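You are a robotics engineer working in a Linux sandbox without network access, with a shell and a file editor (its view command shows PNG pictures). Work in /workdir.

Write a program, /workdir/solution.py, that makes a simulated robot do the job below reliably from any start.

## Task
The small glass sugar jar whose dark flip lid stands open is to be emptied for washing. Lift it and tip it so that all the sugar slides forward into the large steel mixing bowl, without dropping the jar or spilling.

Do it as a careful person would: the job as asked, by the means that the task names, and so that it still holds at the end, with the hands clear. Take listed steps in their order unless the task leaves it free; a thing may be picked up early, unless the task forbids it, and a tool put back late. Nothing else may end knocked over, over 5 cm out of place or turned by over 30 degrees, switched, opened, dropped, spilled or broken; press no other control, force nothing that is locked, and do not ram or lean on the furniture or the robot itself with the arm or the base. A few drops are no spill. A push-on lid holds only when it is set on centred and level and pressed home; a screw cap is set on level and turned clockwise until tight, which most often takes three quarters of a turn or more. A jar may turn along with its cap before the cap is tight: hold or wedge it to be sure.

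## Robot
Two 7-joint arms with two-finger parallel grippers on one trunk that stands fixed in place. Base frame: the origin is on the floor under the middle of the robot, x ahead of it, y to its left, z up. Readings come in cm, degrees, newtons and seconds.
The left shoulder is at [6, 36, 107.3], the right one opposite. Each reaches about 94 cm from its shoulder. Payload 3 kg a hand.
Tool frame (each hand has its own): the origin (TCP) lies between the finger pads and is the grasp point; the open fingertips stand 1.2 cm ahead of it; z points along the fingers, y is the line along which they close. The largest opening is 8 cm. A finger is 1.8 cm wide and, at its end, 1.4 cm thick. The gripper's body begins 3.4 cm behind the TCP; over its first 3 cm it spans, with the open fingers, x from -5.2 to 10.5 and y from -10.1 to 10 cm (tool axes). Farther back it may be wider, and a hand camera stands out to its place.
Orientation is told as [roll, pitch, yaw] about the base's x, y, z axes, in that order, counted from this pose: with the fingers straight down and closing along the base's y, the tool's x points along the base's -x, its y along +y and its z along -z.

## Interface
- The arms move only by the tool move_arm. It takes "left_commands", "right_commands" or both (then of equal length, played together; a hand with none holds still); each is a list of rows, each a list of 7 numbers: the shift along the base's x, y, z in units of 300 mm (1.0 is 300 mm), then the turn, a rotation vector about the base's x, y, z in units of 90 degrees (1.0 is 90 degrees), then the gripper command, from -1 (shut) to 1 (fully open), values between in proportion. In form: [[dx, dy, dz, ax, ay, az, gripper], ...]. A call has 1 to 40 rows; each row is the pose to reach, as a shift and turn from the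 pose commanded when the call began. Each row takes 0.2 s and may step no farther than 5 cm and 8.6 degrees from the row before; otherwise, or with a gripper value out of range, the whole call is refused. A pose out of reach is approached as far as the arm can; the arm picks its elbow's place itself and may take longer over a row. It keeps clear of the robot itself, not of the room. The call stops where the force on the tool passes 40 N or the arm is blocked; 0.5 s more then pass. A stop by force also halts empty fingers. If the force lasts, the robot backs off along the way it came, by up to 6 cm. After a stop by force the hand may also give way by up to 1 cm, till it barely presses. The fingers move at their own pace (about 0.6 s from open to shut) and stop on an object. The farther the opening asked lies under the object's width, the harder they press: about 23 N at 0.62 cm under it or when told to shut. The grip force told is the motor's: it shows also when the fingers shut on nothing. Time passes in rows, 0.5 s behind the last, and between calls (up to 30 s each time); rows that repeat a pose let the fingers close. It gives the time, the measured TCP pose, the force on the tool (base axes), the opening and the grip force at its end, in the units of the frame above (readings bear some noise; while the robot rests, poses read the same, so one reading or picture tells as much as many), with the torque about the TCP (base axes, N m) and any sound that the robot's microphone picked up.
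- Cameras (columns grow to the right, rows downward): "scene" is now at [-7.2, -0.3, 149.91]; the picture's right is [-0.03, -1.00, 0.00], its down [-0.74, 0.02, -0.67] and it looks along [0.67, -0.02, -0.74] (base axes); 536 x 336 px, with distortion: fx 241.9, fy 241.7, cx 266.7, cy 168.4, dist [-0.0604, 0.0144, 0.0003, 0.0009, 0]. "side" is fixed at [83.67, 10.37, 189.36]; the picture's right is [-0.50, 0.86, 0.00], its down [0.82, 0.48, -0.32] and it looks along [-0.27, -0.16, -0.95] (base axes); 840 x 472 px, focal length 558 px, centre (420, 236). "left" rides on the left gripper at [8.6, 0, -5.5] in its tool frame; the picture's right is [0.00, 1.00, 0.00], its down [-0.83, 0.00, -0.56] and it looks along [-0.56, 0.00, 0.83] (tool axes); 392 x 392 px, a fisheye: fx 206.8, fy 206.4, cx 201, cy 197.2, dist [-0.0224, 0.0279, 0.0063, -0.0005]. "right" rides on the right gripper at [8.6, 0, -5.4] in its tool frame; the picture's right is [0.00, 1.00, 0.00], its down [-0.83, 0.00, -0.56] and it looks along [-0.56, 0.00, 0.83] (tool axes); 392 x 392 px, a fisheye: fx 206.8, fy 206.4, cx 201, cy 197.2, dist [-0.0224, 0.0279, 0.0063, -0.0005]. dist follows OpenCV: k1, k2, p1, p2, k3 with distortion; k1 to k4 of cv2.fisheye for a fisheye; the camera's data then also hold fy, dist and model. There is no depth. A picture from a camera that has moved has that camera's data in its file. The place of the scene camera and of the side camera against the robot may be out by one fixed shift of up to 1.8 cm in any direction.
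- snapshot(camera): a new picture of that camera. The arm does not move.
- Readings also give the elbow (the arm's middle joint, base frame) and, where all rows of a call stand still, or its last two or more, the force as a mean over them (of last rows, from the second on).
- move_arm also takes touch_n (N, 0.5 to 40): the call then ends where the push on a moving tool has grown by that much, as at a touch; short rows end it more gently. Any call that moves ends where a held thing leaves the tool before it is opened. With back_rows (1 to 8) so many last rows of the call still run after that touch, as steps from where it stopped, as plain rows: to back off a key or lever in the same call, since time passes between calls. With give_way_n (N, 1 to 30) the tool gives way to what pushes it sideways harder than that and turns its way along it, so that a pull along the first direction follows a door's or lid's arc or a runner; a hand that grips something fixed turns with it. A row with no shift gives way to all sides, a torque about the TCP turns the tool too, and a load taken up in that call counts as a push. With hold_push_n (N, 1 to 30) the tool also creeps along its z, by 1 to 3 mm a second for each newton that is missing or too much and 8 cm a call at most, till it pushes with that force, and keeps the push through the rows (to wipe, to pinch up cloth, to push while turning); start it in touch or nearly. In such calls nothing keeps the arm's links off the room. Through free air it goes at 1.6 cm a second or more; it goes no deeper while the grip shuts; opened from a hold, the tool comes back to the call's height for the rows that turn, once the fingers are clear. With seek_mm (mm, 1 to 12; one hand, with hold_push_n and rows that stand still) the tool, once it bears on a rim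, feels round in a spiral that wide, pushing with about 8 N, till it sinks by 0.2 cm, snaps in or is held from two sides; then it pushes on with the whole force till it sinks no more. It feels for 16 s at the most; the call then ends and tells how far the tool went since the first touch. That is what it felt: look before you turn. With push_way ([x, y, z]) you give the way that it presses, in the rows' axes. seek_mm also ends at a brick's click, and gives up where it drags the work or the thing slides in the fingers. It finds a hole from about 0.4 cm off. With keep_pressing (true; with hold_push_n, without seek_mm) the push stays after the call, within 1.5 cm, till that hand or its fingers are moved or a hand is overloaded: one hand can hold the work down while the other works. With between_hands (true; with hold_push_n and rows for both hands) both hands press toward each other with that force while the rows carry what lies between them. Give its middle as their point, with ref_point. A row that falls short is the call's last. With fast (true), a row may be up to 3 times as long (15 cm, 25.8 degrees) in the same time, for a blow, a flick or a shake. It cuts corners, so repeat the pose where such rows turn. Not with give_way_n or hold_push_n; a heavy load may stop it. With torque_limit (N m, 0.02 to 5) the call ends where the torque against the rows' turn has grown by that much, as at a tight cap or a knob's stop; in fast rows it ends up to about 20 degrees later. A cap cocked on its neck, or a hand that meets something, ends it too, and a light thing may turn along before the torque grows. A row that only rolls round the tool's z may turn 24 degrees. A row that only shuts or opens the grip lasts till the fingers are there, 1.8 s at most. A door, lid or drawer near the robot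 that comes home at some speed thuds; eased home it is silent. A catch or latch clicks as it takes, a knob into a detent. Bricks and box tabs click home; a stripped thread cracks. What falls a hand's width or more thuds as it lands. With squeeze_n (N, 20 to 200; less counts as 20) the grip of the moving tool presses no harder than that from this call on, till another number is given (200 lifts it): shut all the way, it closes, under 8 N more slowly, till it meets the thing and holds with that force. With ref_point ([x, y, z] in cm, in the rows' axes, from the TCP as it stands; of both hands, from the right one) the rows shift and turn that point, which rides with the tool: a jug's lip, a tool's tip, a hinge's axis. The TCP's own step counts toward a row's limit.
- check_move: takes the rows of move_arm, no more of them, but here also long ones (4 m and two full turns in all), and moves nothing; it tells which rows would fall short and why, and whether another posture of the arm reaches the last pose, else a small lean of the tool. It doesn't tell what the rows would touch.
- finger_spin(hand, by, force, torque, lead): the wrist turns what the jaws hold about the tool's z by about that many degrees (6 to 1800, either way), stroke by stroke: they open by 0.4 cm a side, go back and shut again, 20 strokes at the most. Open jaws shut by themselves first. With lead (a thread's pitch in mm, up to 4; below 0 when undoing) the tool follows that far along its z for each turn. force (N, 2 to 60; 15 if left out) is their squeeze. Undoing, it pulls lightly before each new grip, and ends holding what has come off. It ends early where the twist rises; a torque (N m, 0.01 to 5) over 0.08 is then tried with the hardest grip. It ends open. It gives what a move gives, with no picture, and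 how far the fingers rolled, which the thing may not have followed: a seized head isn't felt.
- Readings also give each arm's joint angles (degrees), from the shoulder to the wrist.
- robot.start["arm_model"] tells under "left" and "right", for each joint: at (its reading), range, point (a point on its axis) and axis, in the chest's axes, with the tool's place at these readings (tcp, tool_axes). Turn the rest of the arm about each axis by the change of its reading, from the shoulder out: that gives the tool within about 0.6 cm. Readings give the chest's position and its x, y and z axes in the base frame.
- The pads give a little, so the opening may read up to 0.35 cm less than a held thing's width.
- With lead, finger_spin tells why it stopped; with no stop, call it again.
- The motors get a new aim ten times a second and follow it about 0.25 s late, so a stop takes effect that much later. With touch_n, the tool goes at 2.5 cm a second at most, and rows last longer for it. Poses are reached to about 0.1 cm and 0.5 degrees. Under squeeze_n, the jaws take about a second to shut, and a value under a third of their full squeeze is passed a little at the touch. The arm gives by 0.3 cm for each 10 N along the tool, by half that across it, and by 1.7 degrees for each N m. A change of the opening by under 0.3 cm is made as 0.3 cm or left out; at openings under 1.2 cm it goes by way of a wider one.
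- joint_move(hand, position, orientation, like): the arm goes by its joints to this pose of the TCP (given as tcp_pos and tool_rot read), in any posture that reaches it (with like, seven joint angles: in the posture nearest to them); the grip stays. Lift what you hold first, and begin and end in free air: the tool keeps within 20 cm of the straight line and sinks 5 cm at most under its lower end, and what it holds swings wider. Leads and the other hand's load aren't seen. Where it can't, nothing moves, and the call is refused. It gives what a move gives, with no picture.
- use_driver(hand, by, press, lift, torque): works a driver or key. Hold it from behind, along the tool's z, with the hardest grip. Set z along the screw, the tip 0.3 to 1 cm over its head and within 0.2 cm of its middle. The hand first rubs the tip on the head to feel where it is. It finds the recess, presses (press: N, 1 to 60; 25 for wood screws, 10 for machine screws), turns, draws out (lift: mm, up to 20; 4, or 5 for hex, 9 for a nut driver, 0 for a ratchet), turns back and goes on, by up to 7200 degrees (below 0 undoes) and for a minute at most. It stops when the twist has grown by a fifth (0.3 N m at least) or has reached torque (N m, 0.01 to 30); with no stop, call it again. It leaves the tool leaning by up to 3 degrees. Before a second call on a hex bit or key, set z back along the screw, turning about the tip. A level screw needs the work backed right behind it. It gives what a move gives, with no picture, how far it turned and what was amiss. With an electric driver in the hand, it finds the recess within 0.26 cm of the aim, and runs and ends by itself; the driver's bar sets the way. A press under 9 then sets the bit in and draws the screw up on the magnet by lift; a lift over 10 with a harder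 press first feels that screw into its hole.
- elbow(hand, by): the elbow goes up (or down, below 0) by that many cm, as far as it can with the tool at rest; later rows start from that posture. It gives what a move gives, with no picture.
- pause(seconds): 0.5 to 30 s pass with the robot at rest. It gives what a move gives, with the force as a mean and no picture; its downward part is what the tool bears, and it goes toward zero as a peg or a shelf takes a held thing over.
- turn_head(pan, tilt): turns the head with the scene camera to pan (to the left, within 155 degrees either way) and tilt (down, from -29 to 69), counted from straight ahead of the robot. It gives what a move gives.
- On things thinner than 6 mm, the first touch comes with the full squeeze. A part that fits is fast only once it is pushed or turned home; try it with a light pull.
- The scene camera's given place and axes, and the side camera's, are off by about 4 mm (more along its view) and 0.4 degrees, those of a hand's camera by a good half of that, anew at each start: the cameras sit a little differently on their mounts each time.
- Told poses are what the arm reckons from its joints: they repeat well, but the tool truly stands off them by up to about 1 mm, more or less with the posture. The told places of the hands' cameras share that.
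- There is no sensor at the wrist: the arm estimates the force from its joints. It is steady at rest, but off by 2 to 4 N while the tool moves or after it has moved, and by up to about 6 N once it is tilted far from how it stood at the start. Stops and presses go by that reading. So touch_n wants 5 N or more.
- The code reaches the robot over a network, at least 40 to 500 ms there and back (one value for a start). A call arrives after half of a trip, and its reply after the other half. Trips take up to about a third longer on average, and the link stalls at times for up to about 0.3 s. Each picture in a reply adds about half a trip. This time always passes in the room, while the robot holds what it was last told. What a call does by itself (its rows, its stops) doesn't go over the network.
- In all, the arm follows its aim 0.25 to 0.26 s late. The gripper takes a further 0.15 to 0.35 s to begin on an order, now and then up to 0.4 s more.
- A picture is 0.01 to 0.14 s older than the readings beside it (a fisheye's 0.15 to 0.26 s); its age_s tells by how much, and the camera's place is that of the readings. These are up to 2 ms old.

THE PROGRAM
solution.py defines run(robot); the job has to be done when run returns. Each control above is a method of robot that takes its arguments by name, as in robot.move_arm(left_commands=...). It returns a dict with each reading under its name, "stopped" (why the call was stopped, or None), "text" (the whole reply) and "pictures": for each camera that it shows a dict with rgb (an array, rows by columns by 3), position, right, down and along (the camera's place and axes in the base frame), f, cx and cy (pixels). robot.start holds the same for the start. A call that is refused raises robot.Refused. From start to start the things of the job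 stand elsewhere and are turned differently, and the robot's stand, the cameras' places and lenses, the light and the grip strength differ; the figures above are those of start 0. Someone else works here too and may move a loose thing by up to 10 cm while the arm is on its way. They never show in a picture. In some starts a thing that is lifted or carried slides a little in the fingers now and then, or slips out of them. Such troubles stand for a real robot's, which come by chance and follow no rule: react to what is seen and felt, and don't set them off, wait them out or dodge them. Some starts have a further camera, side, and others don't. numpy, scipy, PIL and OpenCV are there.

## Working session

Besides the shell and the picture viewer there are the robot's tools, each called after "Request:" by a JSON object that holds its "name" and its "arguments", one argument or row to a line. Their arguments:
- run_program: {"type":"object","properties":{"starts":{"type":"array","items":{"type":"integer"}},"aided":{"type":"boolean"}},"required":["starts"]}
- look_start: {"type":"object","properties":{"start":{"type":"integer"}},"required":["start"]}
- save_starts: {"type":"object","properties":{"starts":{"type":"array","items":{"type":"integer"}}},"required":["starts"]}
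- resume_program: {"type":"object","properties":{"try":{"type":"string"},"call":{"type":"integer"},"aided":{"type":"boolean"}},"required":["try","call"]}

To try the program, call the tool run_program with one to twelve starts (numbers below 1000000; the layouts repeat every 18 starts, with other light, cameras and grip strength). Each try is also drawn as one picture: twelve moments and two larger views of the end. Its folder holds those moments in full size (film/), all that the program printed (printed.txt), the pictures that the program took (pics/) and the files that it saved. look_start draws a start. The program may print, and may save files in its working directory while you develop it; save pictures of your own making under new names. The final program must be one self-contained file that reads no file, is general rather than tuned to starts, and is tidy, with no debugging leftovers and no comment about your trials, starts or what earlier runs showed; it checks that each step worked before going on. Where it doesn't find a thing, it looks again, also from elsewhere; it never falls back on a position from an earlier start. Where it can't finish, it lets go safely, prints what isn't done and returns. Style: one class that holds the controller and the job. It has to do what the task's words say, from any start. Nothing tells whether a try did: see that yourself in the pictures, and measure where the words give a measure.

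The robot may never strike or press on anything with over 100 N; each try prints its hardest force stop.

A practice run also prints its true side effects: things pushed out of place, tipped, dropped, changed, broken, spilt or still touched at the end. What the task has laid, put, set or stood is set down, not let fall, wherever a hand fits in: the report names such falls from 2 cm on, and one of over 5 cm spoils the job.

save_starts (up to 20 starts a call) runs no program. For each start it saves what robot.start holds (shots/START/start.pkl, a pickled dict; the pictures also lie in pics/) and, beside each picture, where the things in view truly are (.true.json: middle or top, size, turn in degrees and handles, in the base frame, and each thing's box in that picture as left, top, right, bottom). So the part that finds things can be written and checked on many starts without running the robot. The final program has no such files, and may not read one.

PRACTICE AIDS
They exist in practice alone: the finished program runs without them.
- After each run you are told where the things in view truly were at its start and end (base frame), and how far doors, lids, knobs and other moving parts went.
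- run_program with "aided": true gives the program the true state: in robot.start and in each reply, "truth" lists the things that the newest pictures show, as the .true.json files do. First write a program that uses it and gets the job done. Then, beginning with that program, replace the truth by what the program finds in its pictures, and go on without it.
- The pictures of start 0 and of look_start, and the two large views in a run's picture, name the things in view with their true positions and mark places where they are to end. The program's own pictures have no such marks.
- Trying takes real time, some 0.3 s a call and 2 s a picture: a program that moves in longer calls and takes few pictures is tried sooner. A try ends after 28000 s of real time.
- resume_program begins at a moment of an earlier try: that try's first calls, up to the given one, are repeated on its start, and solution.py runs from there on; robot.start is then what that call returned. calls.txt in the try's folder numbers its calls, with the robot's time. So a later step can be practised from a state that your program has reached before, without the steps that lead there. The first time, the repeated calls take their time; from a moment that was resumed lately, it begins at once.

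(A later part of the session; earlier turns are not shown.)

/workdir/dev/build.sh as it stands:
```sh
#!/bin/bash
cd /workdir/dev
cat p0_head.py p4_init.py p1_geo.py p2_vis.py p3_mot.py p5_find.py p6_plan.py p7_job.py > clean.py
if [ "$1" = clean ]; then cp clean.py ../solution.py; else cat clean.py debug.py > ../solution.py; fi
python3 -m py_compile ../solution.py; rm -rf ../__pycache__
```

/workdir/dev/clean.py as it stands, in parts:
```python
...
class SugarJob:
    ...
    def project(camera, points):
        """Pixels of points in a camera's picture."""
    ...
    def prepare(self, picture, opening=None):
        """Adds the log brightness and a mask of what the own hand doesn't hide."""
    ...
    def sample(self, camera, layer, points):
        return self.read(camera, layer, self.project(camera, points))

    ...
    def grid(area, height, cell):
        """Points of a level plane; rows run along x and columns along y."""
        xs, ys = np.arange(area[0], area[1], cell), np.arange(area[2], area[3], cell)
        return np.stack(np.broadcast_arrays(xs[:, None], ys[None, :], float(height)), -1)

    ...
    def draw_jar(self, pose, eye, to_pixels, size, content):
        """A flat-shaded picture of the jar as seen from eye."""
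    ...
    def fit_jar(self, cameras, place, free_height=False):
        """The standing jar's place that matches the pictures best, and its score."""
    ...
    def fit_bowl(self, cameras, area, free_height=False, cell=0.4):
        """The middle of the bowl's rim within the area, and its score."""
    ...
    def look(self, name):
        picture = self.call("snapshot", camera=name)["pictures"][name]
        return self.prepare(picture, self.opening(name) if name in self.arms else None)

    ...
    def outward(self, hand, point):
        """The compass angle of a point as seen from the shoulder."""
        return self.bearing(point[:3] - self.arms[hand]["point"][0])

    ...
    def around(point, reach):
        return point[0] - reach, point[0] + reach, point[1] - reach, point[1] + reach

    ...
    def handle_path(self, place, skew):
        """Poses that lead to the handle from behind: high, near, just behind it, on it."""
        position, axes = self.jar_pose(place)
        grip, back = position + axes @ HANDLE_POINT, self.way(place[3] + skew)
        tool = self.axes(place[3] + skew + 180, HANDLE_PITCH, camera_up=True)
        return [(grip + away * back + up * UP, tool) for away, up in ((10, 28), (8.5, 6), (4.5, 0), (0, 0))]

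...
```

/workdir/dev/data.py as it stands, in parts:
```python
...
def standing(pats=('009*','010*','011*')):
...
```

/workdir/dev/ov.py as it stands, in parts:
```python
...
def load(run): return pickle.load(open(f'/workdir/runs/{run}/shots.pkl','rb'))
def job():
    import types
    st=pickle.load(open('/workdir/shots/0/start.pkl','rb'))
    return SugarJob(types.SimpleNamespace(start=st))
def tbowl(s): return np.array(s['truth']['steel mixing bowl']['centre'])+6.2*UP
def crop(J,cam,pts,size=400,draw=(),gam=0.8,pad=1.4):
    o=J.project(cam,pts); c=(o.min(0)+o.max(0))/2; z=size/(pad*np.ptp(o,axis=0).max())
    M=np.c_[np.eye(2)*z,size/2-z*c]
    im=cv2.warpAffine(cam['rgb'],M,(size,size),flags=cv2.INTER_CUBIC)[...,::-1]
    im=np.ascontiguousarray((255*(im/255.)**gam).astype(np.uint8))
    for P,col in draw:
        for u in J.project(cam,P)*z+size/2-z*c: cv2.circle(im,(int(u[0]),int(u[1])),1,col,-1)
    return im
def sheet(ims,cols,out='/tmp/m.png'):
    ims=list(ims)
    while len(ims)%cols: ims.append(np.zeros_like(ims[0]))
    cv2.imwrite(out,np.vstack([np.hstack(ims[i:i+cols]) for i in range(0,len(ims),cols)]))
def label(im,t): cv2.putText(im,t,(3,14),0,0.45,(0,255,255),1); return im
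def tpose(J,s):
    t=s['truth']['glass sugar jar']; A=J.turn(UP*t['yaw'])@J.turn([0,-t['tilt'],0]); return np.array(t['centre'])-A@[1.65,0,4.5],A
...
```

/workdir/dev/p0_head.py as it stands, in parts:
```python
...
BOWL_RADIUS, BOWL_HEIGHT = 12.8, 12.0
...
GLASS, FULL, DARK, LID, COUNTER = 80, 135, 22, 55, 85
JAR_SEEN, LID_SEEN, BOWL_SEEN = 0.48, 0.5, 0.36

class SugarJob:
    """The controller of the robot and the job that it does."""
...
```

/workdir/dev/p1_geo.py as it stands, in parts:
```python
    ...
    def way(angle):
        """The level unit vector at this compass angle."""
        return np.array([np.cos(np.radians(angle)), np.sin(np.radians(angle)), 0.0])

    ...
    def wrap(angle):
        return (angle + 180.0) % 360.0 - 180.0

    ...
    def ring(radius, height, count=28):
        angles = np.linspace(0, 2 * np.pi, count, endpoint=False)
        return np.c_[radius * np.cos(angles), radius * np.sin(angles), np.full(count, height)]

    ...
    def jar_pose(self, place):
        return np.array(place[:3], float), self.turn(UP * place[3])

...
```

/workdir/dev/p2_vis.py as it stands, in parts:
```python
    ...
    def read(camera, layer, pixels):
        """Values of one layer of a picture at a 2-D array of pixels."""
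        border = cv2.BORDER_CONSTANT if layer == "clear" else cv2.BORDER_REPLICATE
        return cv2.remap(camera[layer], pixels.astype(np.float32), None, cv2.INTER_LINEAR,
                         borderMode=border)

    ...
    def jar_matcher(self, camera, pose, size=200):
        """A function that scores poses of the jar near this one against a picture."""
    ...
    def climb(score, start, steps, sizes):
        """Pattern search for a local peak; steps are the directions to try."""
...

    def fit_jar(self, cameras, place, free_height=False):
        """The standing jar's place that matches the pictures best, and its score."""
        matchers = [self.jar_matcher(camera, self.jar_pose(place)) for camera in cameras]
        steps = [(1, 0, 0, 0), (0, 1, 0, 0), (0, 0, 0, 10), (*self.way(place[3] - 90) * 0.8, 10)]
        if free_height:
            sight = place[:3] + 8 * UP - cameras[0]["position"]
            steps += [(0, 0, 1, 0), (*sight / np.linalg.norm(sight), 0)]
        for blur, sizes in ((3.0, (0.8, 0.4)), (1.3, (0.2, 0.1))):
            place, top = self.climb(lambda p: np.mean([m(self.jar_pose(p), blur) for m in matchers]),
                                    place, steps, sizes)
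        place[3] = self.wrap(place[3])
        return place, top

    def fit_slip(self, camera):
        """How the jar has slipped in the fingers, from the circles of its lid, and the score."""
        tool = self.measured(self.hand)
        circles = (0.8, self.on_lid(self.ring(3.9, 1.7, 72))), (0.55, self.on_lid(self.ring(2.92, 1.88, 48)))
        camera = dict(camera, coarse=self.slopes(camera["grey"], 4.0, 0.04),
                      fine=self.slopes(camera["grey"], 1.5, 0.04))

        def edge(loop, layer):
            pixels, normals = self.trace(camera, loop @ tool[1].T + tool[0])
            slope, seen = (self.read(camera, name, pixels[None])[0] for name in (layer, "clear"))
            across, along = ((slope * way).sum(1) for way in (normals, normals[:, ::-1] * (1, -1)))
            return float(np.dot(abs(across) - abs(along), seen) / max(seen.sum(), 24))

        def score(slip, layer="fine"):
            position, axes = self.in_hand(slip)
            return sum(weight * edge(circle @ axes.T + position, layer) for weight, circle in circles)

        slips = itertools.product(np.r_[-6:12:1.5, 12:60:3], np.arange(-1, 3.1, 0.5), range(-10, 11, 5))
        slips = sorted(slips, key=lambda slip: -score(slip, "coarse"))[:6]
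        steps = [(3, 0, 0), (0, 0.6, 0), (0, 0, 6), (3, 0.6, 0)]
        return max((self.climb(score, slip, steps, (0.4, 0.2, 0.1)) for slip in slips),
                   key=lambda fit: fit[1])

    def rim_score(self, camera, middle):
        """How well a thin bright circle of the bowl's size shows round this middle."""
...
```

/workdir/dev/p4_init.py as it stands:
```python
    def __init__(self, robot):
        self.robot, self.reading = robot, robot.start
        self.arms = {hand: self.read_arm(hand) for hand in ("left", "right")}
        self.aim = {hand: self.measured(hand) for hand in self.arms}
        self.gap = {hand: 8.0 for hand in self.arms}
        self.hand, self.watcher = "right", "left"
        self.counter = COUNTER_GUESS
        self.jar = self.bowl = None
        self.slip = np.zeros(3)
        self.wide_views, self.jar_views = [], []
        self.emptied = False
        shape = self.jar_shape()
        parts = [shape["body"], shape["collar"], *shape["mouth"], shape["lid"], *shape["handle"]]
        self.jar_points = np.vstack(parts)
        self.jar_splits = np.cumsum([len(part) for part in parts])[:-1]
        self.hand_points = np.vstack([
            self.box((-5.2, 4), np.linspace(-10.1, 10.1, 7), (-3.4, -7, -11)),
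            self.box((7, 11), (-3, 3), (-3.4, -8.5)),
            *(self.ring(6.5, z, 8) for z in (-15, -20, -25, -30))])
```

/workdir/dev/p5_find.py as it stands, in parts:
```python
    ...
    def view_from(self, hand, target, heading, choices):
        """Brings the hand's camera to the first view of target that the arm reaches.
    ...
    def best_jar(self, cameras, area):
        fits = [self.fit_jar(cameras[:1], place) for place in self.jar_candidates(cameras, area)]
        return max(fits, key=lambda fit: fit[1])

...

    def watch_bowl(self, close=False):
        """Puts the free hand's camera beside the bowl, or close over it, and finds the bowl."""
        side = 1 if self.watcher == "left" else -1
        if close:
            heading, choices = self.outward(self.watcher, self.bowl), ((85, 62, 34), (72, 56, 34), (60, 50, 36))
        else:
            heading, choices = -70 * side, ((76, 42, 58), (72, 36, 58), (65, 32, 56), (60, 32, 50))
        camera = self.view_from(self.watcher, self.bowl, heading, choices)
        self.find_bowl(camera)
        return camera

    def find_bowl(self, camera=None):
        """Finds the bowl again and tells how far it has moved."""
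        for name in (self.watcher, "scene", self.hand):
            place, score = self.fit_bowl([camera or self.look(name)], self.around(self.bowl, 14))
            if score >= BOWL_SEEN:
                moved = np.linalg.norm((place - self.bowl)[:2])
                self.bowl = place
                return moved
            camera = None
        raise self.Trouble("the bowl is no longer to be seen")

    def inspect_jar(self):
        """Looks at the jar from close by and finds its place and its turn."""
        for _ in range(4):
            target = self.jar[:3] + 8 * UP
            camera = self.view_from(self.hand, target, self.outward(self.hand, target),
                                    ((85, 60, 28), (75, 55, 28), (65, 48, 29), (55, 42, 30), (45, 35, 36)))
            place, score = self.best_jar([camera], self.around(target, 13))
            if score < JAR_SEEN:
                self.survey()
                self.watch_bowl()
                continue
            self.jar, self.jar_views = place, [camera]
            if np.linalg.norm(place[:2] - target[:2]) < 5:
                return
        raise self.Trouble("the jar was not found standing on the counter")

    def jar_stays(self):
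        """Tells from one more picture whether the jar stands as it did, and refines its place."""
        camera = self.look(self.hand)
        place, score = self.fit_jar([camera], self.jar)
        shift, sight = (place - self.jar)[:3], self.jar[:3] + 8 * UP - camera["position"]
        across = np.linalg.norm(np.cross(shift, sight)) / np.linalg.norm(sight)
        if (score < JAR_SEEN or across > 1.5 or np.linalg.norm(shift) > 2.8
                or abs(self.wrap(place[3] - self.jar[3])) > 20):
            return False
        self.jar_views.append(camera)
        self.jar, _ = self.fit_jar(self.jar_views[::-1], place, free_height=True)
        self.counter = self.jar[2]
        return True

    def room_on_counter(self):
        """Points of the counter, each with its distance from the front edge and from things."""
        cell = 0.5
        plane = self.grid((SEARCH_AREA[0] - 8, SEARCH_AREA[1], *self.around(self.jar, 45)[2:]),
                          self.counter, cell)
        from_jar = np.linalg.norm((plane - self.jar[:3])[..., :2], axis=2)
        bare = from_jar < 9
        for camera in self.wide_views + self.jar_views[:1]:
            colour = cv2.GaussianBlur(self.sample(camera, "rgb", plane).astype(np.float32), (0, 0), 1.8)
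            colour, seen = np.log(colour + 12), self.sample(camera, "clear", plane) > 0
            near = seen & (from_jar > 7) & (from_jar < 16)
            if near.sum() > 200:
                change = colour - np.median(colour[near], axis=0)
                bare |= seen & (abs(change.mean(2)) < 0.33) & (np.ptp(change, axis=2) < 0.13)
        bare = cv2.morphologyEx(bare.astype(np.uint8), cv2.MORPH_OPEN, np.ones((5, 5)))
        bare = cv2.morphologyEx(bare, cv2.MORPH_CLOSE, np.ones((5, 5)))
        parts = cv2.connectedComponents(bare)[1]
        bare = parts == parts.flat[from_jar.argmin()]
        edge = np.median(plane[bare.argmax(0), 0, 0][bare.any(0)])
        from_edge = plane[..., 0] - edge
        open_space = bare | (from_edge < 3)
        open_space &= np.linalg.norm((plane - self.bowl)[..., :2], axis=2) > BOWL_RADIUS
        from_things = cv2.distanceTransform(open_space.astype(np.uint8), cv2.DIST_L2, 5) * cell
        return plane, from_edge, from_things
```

```bash
cd /workdir/dev; cat > t_chk.py <<'E'
from ov import *
import glob
J=job(); np.set_printoptions(precision=2,suppress=True,linewidth=200)
def sugar(cam,place):
    canvas=J.draw_jar(J.jar_pose(place),cam['position'],lambda p:J.project(cam,p),cam['grey'].shape,FULL)
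    inside=cv2.erode((canvas==FULL).astype(np.uint8),np.ones((3,3)))>0
    grey=cv2.GaussianBlur(cam['grey'],(0,0),2.0)
    near=(cv2.dilate((canvas!=COUNTER).astype(np.uint8),np.ones((31,31)))>0)&(canvas==COUNTER)
    m=np.median(grey[near])
    return np.r_[np.percentile(grey[inside],[75,90,98])-m,inside.sum()]
def grain(cam,bowl):
    pl=J.grid(J.around(bowl,7),bowl[2]-BOWL_HEIGHT+1.5,0.2); g=J.sample(cam,'grey',pl)
    d=cv2.GaussianBlur(g,(0,0),1.0)-cv2.GaussianBlur(g,(0,0),2.2)
    r=np.linalg.norm((pl-bowl)[...,:2],axis=2)
    return np.array([np.median(abs(d[r<3.5])),np.median(abs(d[r<5])),np.percentile(abs(d[r<4.5]),65)])
ims=[]
for d in sorted(sum((glob.glob('../runs/'+a) for a in('009*','010*','011*')),[])):
    run=d.split('/')[-1]; S=load(run)
    if run=='011_start23': continue
    ins=[s for s in S if s['who'].startswith('view_from<inspect_jar')]; bw=[s for s in S if s['who'].startswith('view_from<watch_bowl')]
    o=[]
    for s in(ins[0],ins[-1]):
        J.emptied=s['emptied']; J.counter=80; cam=J.prepare(s['cam'],s['opening']); P,A=tpose(J,s)
        p,_=J.fit_jar([cam],np.r_[P,s['truth']['glass sugar jar']['yaw']]); o.append(sugar(cam,p))
    if run[:3]=='011' or run=='009_start7': ims.append(label(crop(J,cam,p[:3]+np.vstack([J.ring(6,0),J.ring(6,10)]),300,pad=1.0),run))
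    g=[]
    for s in(bw[0],bw[-1]):
        cam=J.prepare(s['cam'],s['opening']); b,_=J.fit_bowl([cam],J.around(tbowl(s),3)); g.append(grain(cam,b))
    print(run,o[0],o[1],g[1]/g[0])
sheet(ims,4)
E
python3 t_chk.py
```

```text
009_start0 [   0.67    0.73    0.78 1974.  ] [   0.02    0.09    0.22 1674.  ] [3.44 2.84 2.85]
009_start12 [  0.47   0.52   0.57 172.  ] [ -0.06   0.01   0.05 110.  ] [4.9  3.85 4.04]
009_start4 [   0.61    0.73    0.78 1785.  ] [   0.07    0.14    0.21 1657.  ] [2.56 2.87 2.99]
009_start7 [   0.53    0.56    0.61 1426.  ] [  -0.02    0.04    0.28 1237.  ] [4.73 3.76 4.16]
010_start1 [  0.78   0.84   0.9  811.  ] [  0.29   0.34   0.39 709.  ] [1.89 1.99 2.19]
010_start10 [   0.25    0.37    0.46 1880.  ] [  -0.1    -0.04    0.02 1709.  ] [4.14 3.49 3.71]
010_start11 [  0.56   0.61   0.65 920.  ] [  0.06   0.1    0.2  891.  ] [1.97 1.78 1.88]
010_start13 [   0.49    0.55    0.58 1600.  ] [  -0.06   -0.03    0.04 1075.  ] [2.83 2.7  2.77]
010_start2 [   0.65    0.7     0.74 1955.  ] [ -0.04   0.     0.06 698.  ] [4.78 3.87 4.29]
010_start3 [   0.7     0.74    0.76 1948.  ] [  -0.04    0.01    0.07 1526.  ] [3.83 3.61 4.08]
010_start5 [   0.73    0.79    0.85 1965.  ] [  -0.02    0.03    0.09 1516.  ] [3.02 2.47 2.61]
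010_start6 [   0.57    0.65    0.69 1238.  ] [  -0.      0.02    0.06 1131.  ] [3.55 3.22 3.37]
010_start8 [   0.61    0.66    0.71 1920.  ] [  -0.06    0.      0.04 1352.  ] [6.33 4.44 4.85]
010_start9 [   0.61    0.69    0.71 1358.  ] [   0.03    0.07    0.11 1488.  ] [2.71 2.7  2.74]
011_start14 [   0.64    0.69    0.76 1874.  ] [   0.04    0.08    0.16 1369.  ] [5.03 4.   4.08]
011_start15 [  0.43   0.54   0.61 464.  ] [  0.12   0.22   0.28 417.  ] [2.9  2.46 2.76]
011_start16 [  0.5    0.59   0.67 990.  ] [   0.06    0.12    0.17 1067.  ] [3.99 3.73 3.62]
011_start17 [  0.64   0.71   0.74 349.  ] [  0.08   0.13   0.18 300.  ] [2.57 2.57 2.39]
011_start18 [   0.69    0.75    0.78 1941.  ] [   0.04    0.12    0.2  1401.  ] [3.44 3.01 3.21]
011_start19 [  0.66   0.71   0.76 729.  ] [  0.24   0.28   0.31 723.  ] [2.91 2.96 3.05]
011_start20 [   0.66    0.73    0.77 1850.  ] [ -0.02   0.03   0.07 738.  ] [3.35 3.39 3.74]
011_start21 [   0.66    0.73    0.77 1949.  ] [ -0.04   0.     0.13 752.  ] [2.97 2.53 2.55]
011_start22 [   0.73    0.78    0.82 1739.  ] [   0.06    0.11    0.17 1712.  ] [2.7  2.73 2.81]
011_start24 [   0.61    0.67    0.7  1319.  ] [   0.02    0.05    0.08 1230.  ] [4.18 3.24 3.43]
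011_start25 [   0.51    0.56    0.63 1594.  ] [  -0.03    0.02    0.05 1298.  ] [4.7  3.27 3.39]
```

View /tmp/m.png

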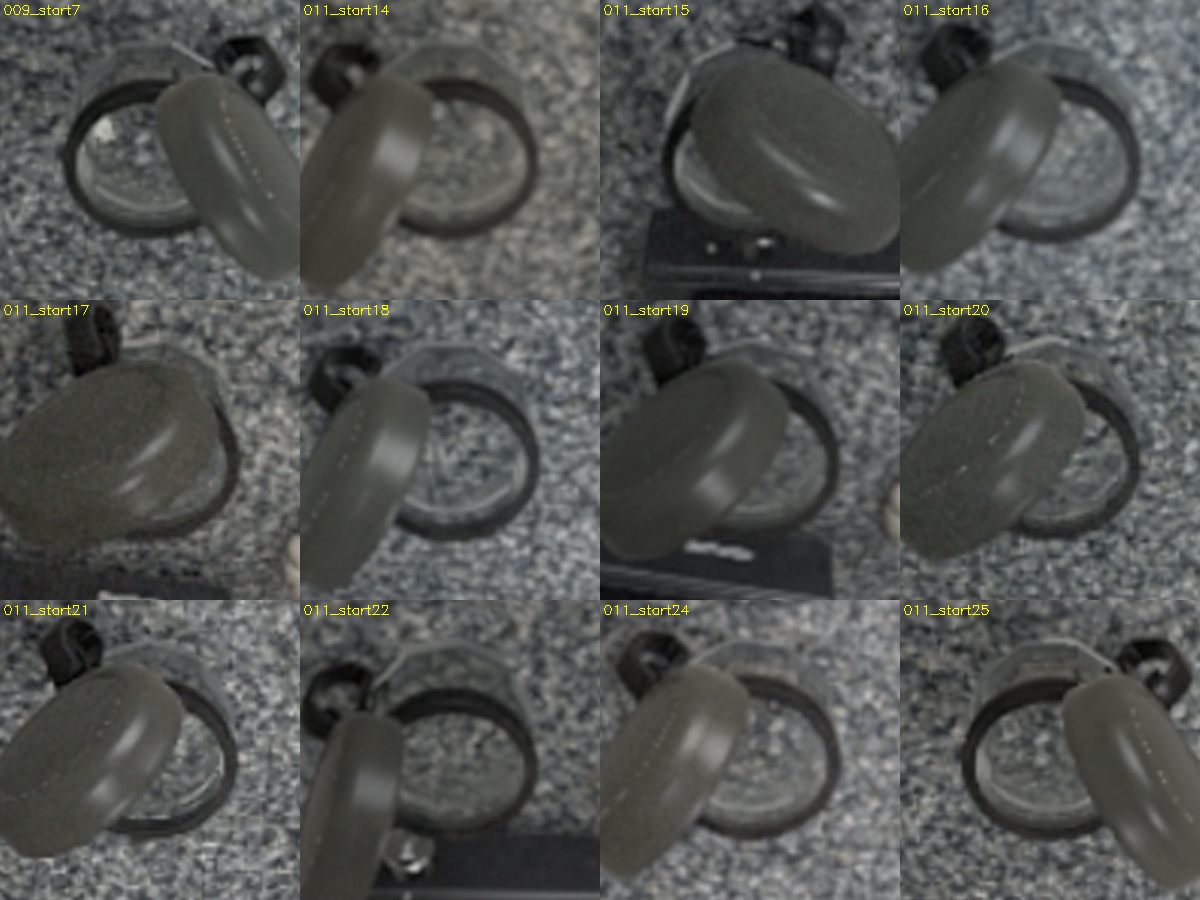

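```bash
cd /workdir/dev; python3 - <<'E'
def sub(f,a,b,n=1):
    s=open(f).read(); assert s.count(a)>=1,(f,a); open(f,'w').write(s.replace(a,b) if n==0 else s.replace(a,b,n))
def between(f,a,b,new):
    s=open(f).read(); i=s.index(a); j=s.index(b,i) if b else len(s); open(f,'w').write(s[:i]+new+s[j:])

sub('p0_head.py','JAR_SEEN, LID_SEEN, BOWL_SEEN = 0.48, 0.5, 0.36','JAR_SEEN, LID_SEEN, BOWL_SEEN = 0.48, 0.6, 0.36')
sub('p4_init.py','        self.wide_views, self.jar_views = [], []\n','        self.wide_views, self.jar_view = [], None\n')

between('p2_vis.py','    def fit_jar(','    def fit_slip(','''    def fit_jar(self, cameras, place, free_turn=True):
        """The standing jar's place that matches the pictures best, and its score."""
        matchers = [self.jar_matcher(camera, self.jar_pose(place)) for camera in cameras]
        steps = [(1, 0, 0, 0), (0, 1, 0, 0)]
        if free_turn:
            steps += [(0, 0, 0, 10), (*self.way(place[3] - 90) * 0.8, 10)]
        for blur, sizes in ((3.0, (0.8, 0.4)), (1.3, (0.2, 0.1))):
            place, top = self.climb(lambda p: np.mean([m(self.jar_pose(p), blur) for m in matchers]),
                                    place, steps, sizes)
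        place[3] = self.wrap(place[3])
        return place, top

''')
open('p2_vis.py','a').write('''
    def whiteness(self, camera):
        """How much brighter than the counter the inside of the standing jar is."""
        canvas = self.draw_jar(self.jar_pose(self.jar), camera["position"],
                               lambda p: self.project(camera, p), camera["grey"].shape, FULL)
        inside = cv2.erode((canvas == FULL).astype(np.uint8), np.ones((2, 2))) > 0
        near = cv2.dilate((canvas != COUNTER).astype(np.uint8), np.ones((31, 31))) > 0
        beside = near & (canvas == COUNTER)
        if not inside.any():
            return 0.0
        grey = cv2.GaussianBlur(camera["grey"], (0, 0), 2.0)
        return float(np.percentile(grey[inside], 90) - np.percentile(grey[beside], 65))

    def graininess(self, camera):
        """How grainy the bottom of the bowl looks; bare steel is smooth."""
        plane = self.grid(self.around(self.bowl, 7), self.counter + 1.5, 0.2)
        grey = self.sample(camera, "grey", plane)
        grain = cv2.GaussianBlur(grey, (0, 0), 1.0) - cv2.GaussianBlur(grey, (0, 0), 2.2)
        bottom = np.linalg.norm((plane - self.bowl)[..., :2], axis=2) < 4.5
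        return float(np.percentile(abs(grain[bottom]), 65))
''')

between('p5_find.py','    def watch_bowl(','    def find_bowl(','''    def look_into_bowl(self):
        """A picture from close over the bowl, taken by the free hand."""
        camera = self.view_from(self.watcher, self.bowl, self.outward(self.watcher, self.bowl),
                                ((85, 62, 34), (72, 56, 34), (60, 50, 36), (50, 45, 42)))
        self.find_bowl(camera)
        return camera

    def watch_bowl(self):
        """Puts the free hand's camera beside the bowl, where it can watch the pouring."""
        heading = -70 if self.watcher == "left" else 70
        camera = self.view_from(self.watcher, self.bowl, heading,
                                ((76, 42, 58), (72, 36, 58), (65, 32, 56), (60, 32, 50)))
        self.find_bowl(camera)
        return camera

    def measure_counter(self, cameras):
        """Takes the counter's height from the bowl's rim, seen from more than one side."""
        rim, _ = self.fit_bowl(cameras, self.around(self.bowl, 3), free_height=True)
        if min(self.rim_score(camera, rim) for camera in cameras) < BOWL_SEEN:
            rim, _ = self.fit_bowl(cameras[-1:], self.around(self.bowl, 3), free_height=True)
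        self.counter = self.jar[2] = 0.25 * self.counter + 0.75 * (rim[2] - BOWL_HEIGHT)

''')
sub('p5_find.py','self.jar, self.jar_views = place, [camera]','self.jar, self.jar_view = place, camera')
between('p5_find.py','    def jar_stays(','    def room_on_counter(','''    def jar_stays(self):
        """Tells from one more picture whether the jar stands as it did, and refines its place."""
        camera = self.look(self.hand)
        place, score = self.fit_jar([camera], self.jar, free_turn=False)
        if score < JAR_SEEN or np.linalg.norm(place - self.jar) > 1.6:
            return False
        self.jar, _ = self.fit_jar([camera, self.jar_view], place)
        return True

''')
sub('p5_find.py','self.wide_views + self.jar_views[:1]','self.wide_views + [self.jar_view]')
E
./build.sh; cat > t_seq.py <<'E'
import sys,pickle,types,importlib,numpy as np,cv2
from ov import *
J=job(); cv2.setNumThreads(1)
D=pickle.load(open('/tmp/standing.pkl','rb')); np.set_printoptions(precision=2,suppress=True,linewidth=200)
rng=np.random.default_rng(0); zs={r:80+rng.normal(0,.2) for r in sorted({s['run'] for s in D})}
R={}; w0={}
for s in D:
    J.emptied=s['emptied']; J.counter=zs[s['run']]; cam=J.prepare(s['cam'],s['opening']); P,A=tpose(J,s); yaw=s['truth']['glass sugar jar']['yaw']
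    err=lambda p:np.r_[(p[:3]-P)@A,J.wrap(p[3]-yaw)][[0,1,3]]
    if s['kind']=='inspect':
        p,sc=J.best_jar([cam],J.around(P,13)); top=cam; i=0; J.jar=p; w=J.whiteness(cam); w0.setdefault(s['run'],w)
        R.setdefault('inspect'+('-empty' if s['emptied'] else ''),[]).append([*err(p),sc,w,w/w0[s['run']]])
    else:
        i+=1; q,s1=J.fit_jar([cam],p,False); sh=np.linalg.norm(q-p)
        missed=[]
        for a,d in zip(range(0,360,45),(3,5,8,4,3,6,10,3)):
            w=p+np.r_[d*J.way(a),0]; u,su=J.fit_jar([cam],w,False)
            missed.append(su if np.linalg.norm(u-w)<=1.6 else 0)
        p,sc=J.fit_jar([cam,top],q)
        R.setdefault(s['kind']+str(min(i,2)),[]).append([*err(p),sc,s1,sh,max(missed),*err(q)])
for k,v in R.items():
    v=np.array(v); print(k,len(v),'\n  mean',v.mean(0),'\n  min ',v.min(0),'\n  max ',v.max(0))
E
python3 t_seq.py
```

```text
inspect 39 
  mean [ 0.08 -0.05 -0.33  0.77  0.56  0.95] 
  min  [-0.54 -0.52 -2.    0.59  0.32  0.74] 
  max  [0.52 0.47 1.   0.85 0.72 1.  ]
pinch1 12 
  mean [ 0.02 -0.16  0.25  0.74  0.74  0.26  0.22  0.09 -0.05 -0.42] 
  min  [-0.44 -0.36 -2.    0.65  0.62  0.1   0.12 -0.43 -0.26 -2.  ] 
  max  [0.53 0.21 2.   0.81 0.8  0.45 0.3  0.73 0.2  1.  ]
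pinch2 11 
  mean [ 0.09 -0.13 -0.36  0.64  0.62  0.5   0.1   0.44  0.14  0.45] 
  min  [-0.51 -0.39 -2.    0.55  0.5   0.    0.   -0.33 -0.27 -1.  ] 
  max  [0.54 0.25 3.   0.68 0.68 1.1  0.27 1.47 0.79 2.  ]
handle1 27 
  mean [-0.07 -0.   -0.59  0.54  0.69  0.57  0.17 -0.19 -0.12 -0.3 ] 
  min  [-0.81 -0.35 -5.    0.34  0.53  0.2   0.11 -0.76 -0.46 -2.  ] 
  max  [0.2  0.26 2.   0.78 0.78 1.08 0.23 0.26 0.18 1.  ]
handle2 27 
  mean [ 0.05  0.   -0.56  0.6   0.66  0.25  0.17 -0.2  -0.01 -0.59] 
  min  [-0.31 -0.47 -4.    0.49  0.54  0.    0.09 -0.76 -0.31 -5.  ] 
  max  [0.43 0.33 4.   0.74 0.75 0.63 0.26 0.44 0.26 2.  ]
inspect-empty 26 
  mean [ 0.13  0.05 -0.38  0.72 -0.02 -0.04] 
  min  [-0.34 -0.52 -3.    0.54 -0.23 -0.56] 
  max  [0.58 0.4  1.   0.8  0.17 0.25]
```

```bash
cd /workdir/dev; cat > t_room.py <<'E'
from ov import *
import glob,types
np.set_printoptions(precision=1,suppress=True,linewidth=200); ims=[]
for d in sorted(sum((glob.glob('../runs/'+a) for a in('009*','010*','011*')),[])):
    run=d.split('/')[-1]; k=int(run.split('start')[1])
    if k>17: continue
    st=pickle.load(open(f'/workdir/shots/{k}/start.pkl','rb')); J=SugarJob(types.SimpleNamespace(start=st)); S=load(run)
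    J.wide_views=[J.prepare(st['pictures'][h],8.0) for h in('right','left')]
    s=[s for s in S if s['who'].startswith('view_from<inspect_jar') and not s['emptied']][-1]
    P,A=tpose(J,s); J.jar=np.r_[P,s['truth']['glass sugar jar']['yaw']]; J.bowl=tbowl(s); J.jar_view=J.prepare(s['cam'],s['opening'])
    plane,fe,ft=J.room_on_counter()
    im=np.ascontiguousarray(J.sample(J.wide_views[0],'rgb',plane)[...,::-1]); im[ft==0,2]=200; im[abs(fe)<.3]=(255,0,0)
    m=99
    for p,R in J.handle_path(J.jar,0)[2:]:
        q=J.hand_points@R.T+p; q=q[q[:,2]<J.counter+7]; ij=np.clip(((q[:,:2]-plane[0,0,:2])/.5).astype(int),0,np.array(ft.shape)-1)
        m=min(m,ft[ij[:,0],ij[:,1]].min()); im[ij[:,0],ij[:,1]]=(0,255,0)
    ims.append(label(cv2.resize(im[::-1,::-1],None,fx=2,fy=2,interpolation=cv2.INTER_NEAREST)[:240,:360].copy(),'%d %.1f'%(k,m)))
sheet(ims,4)
E
python3 t_room.py
```

```text
(no output)
```

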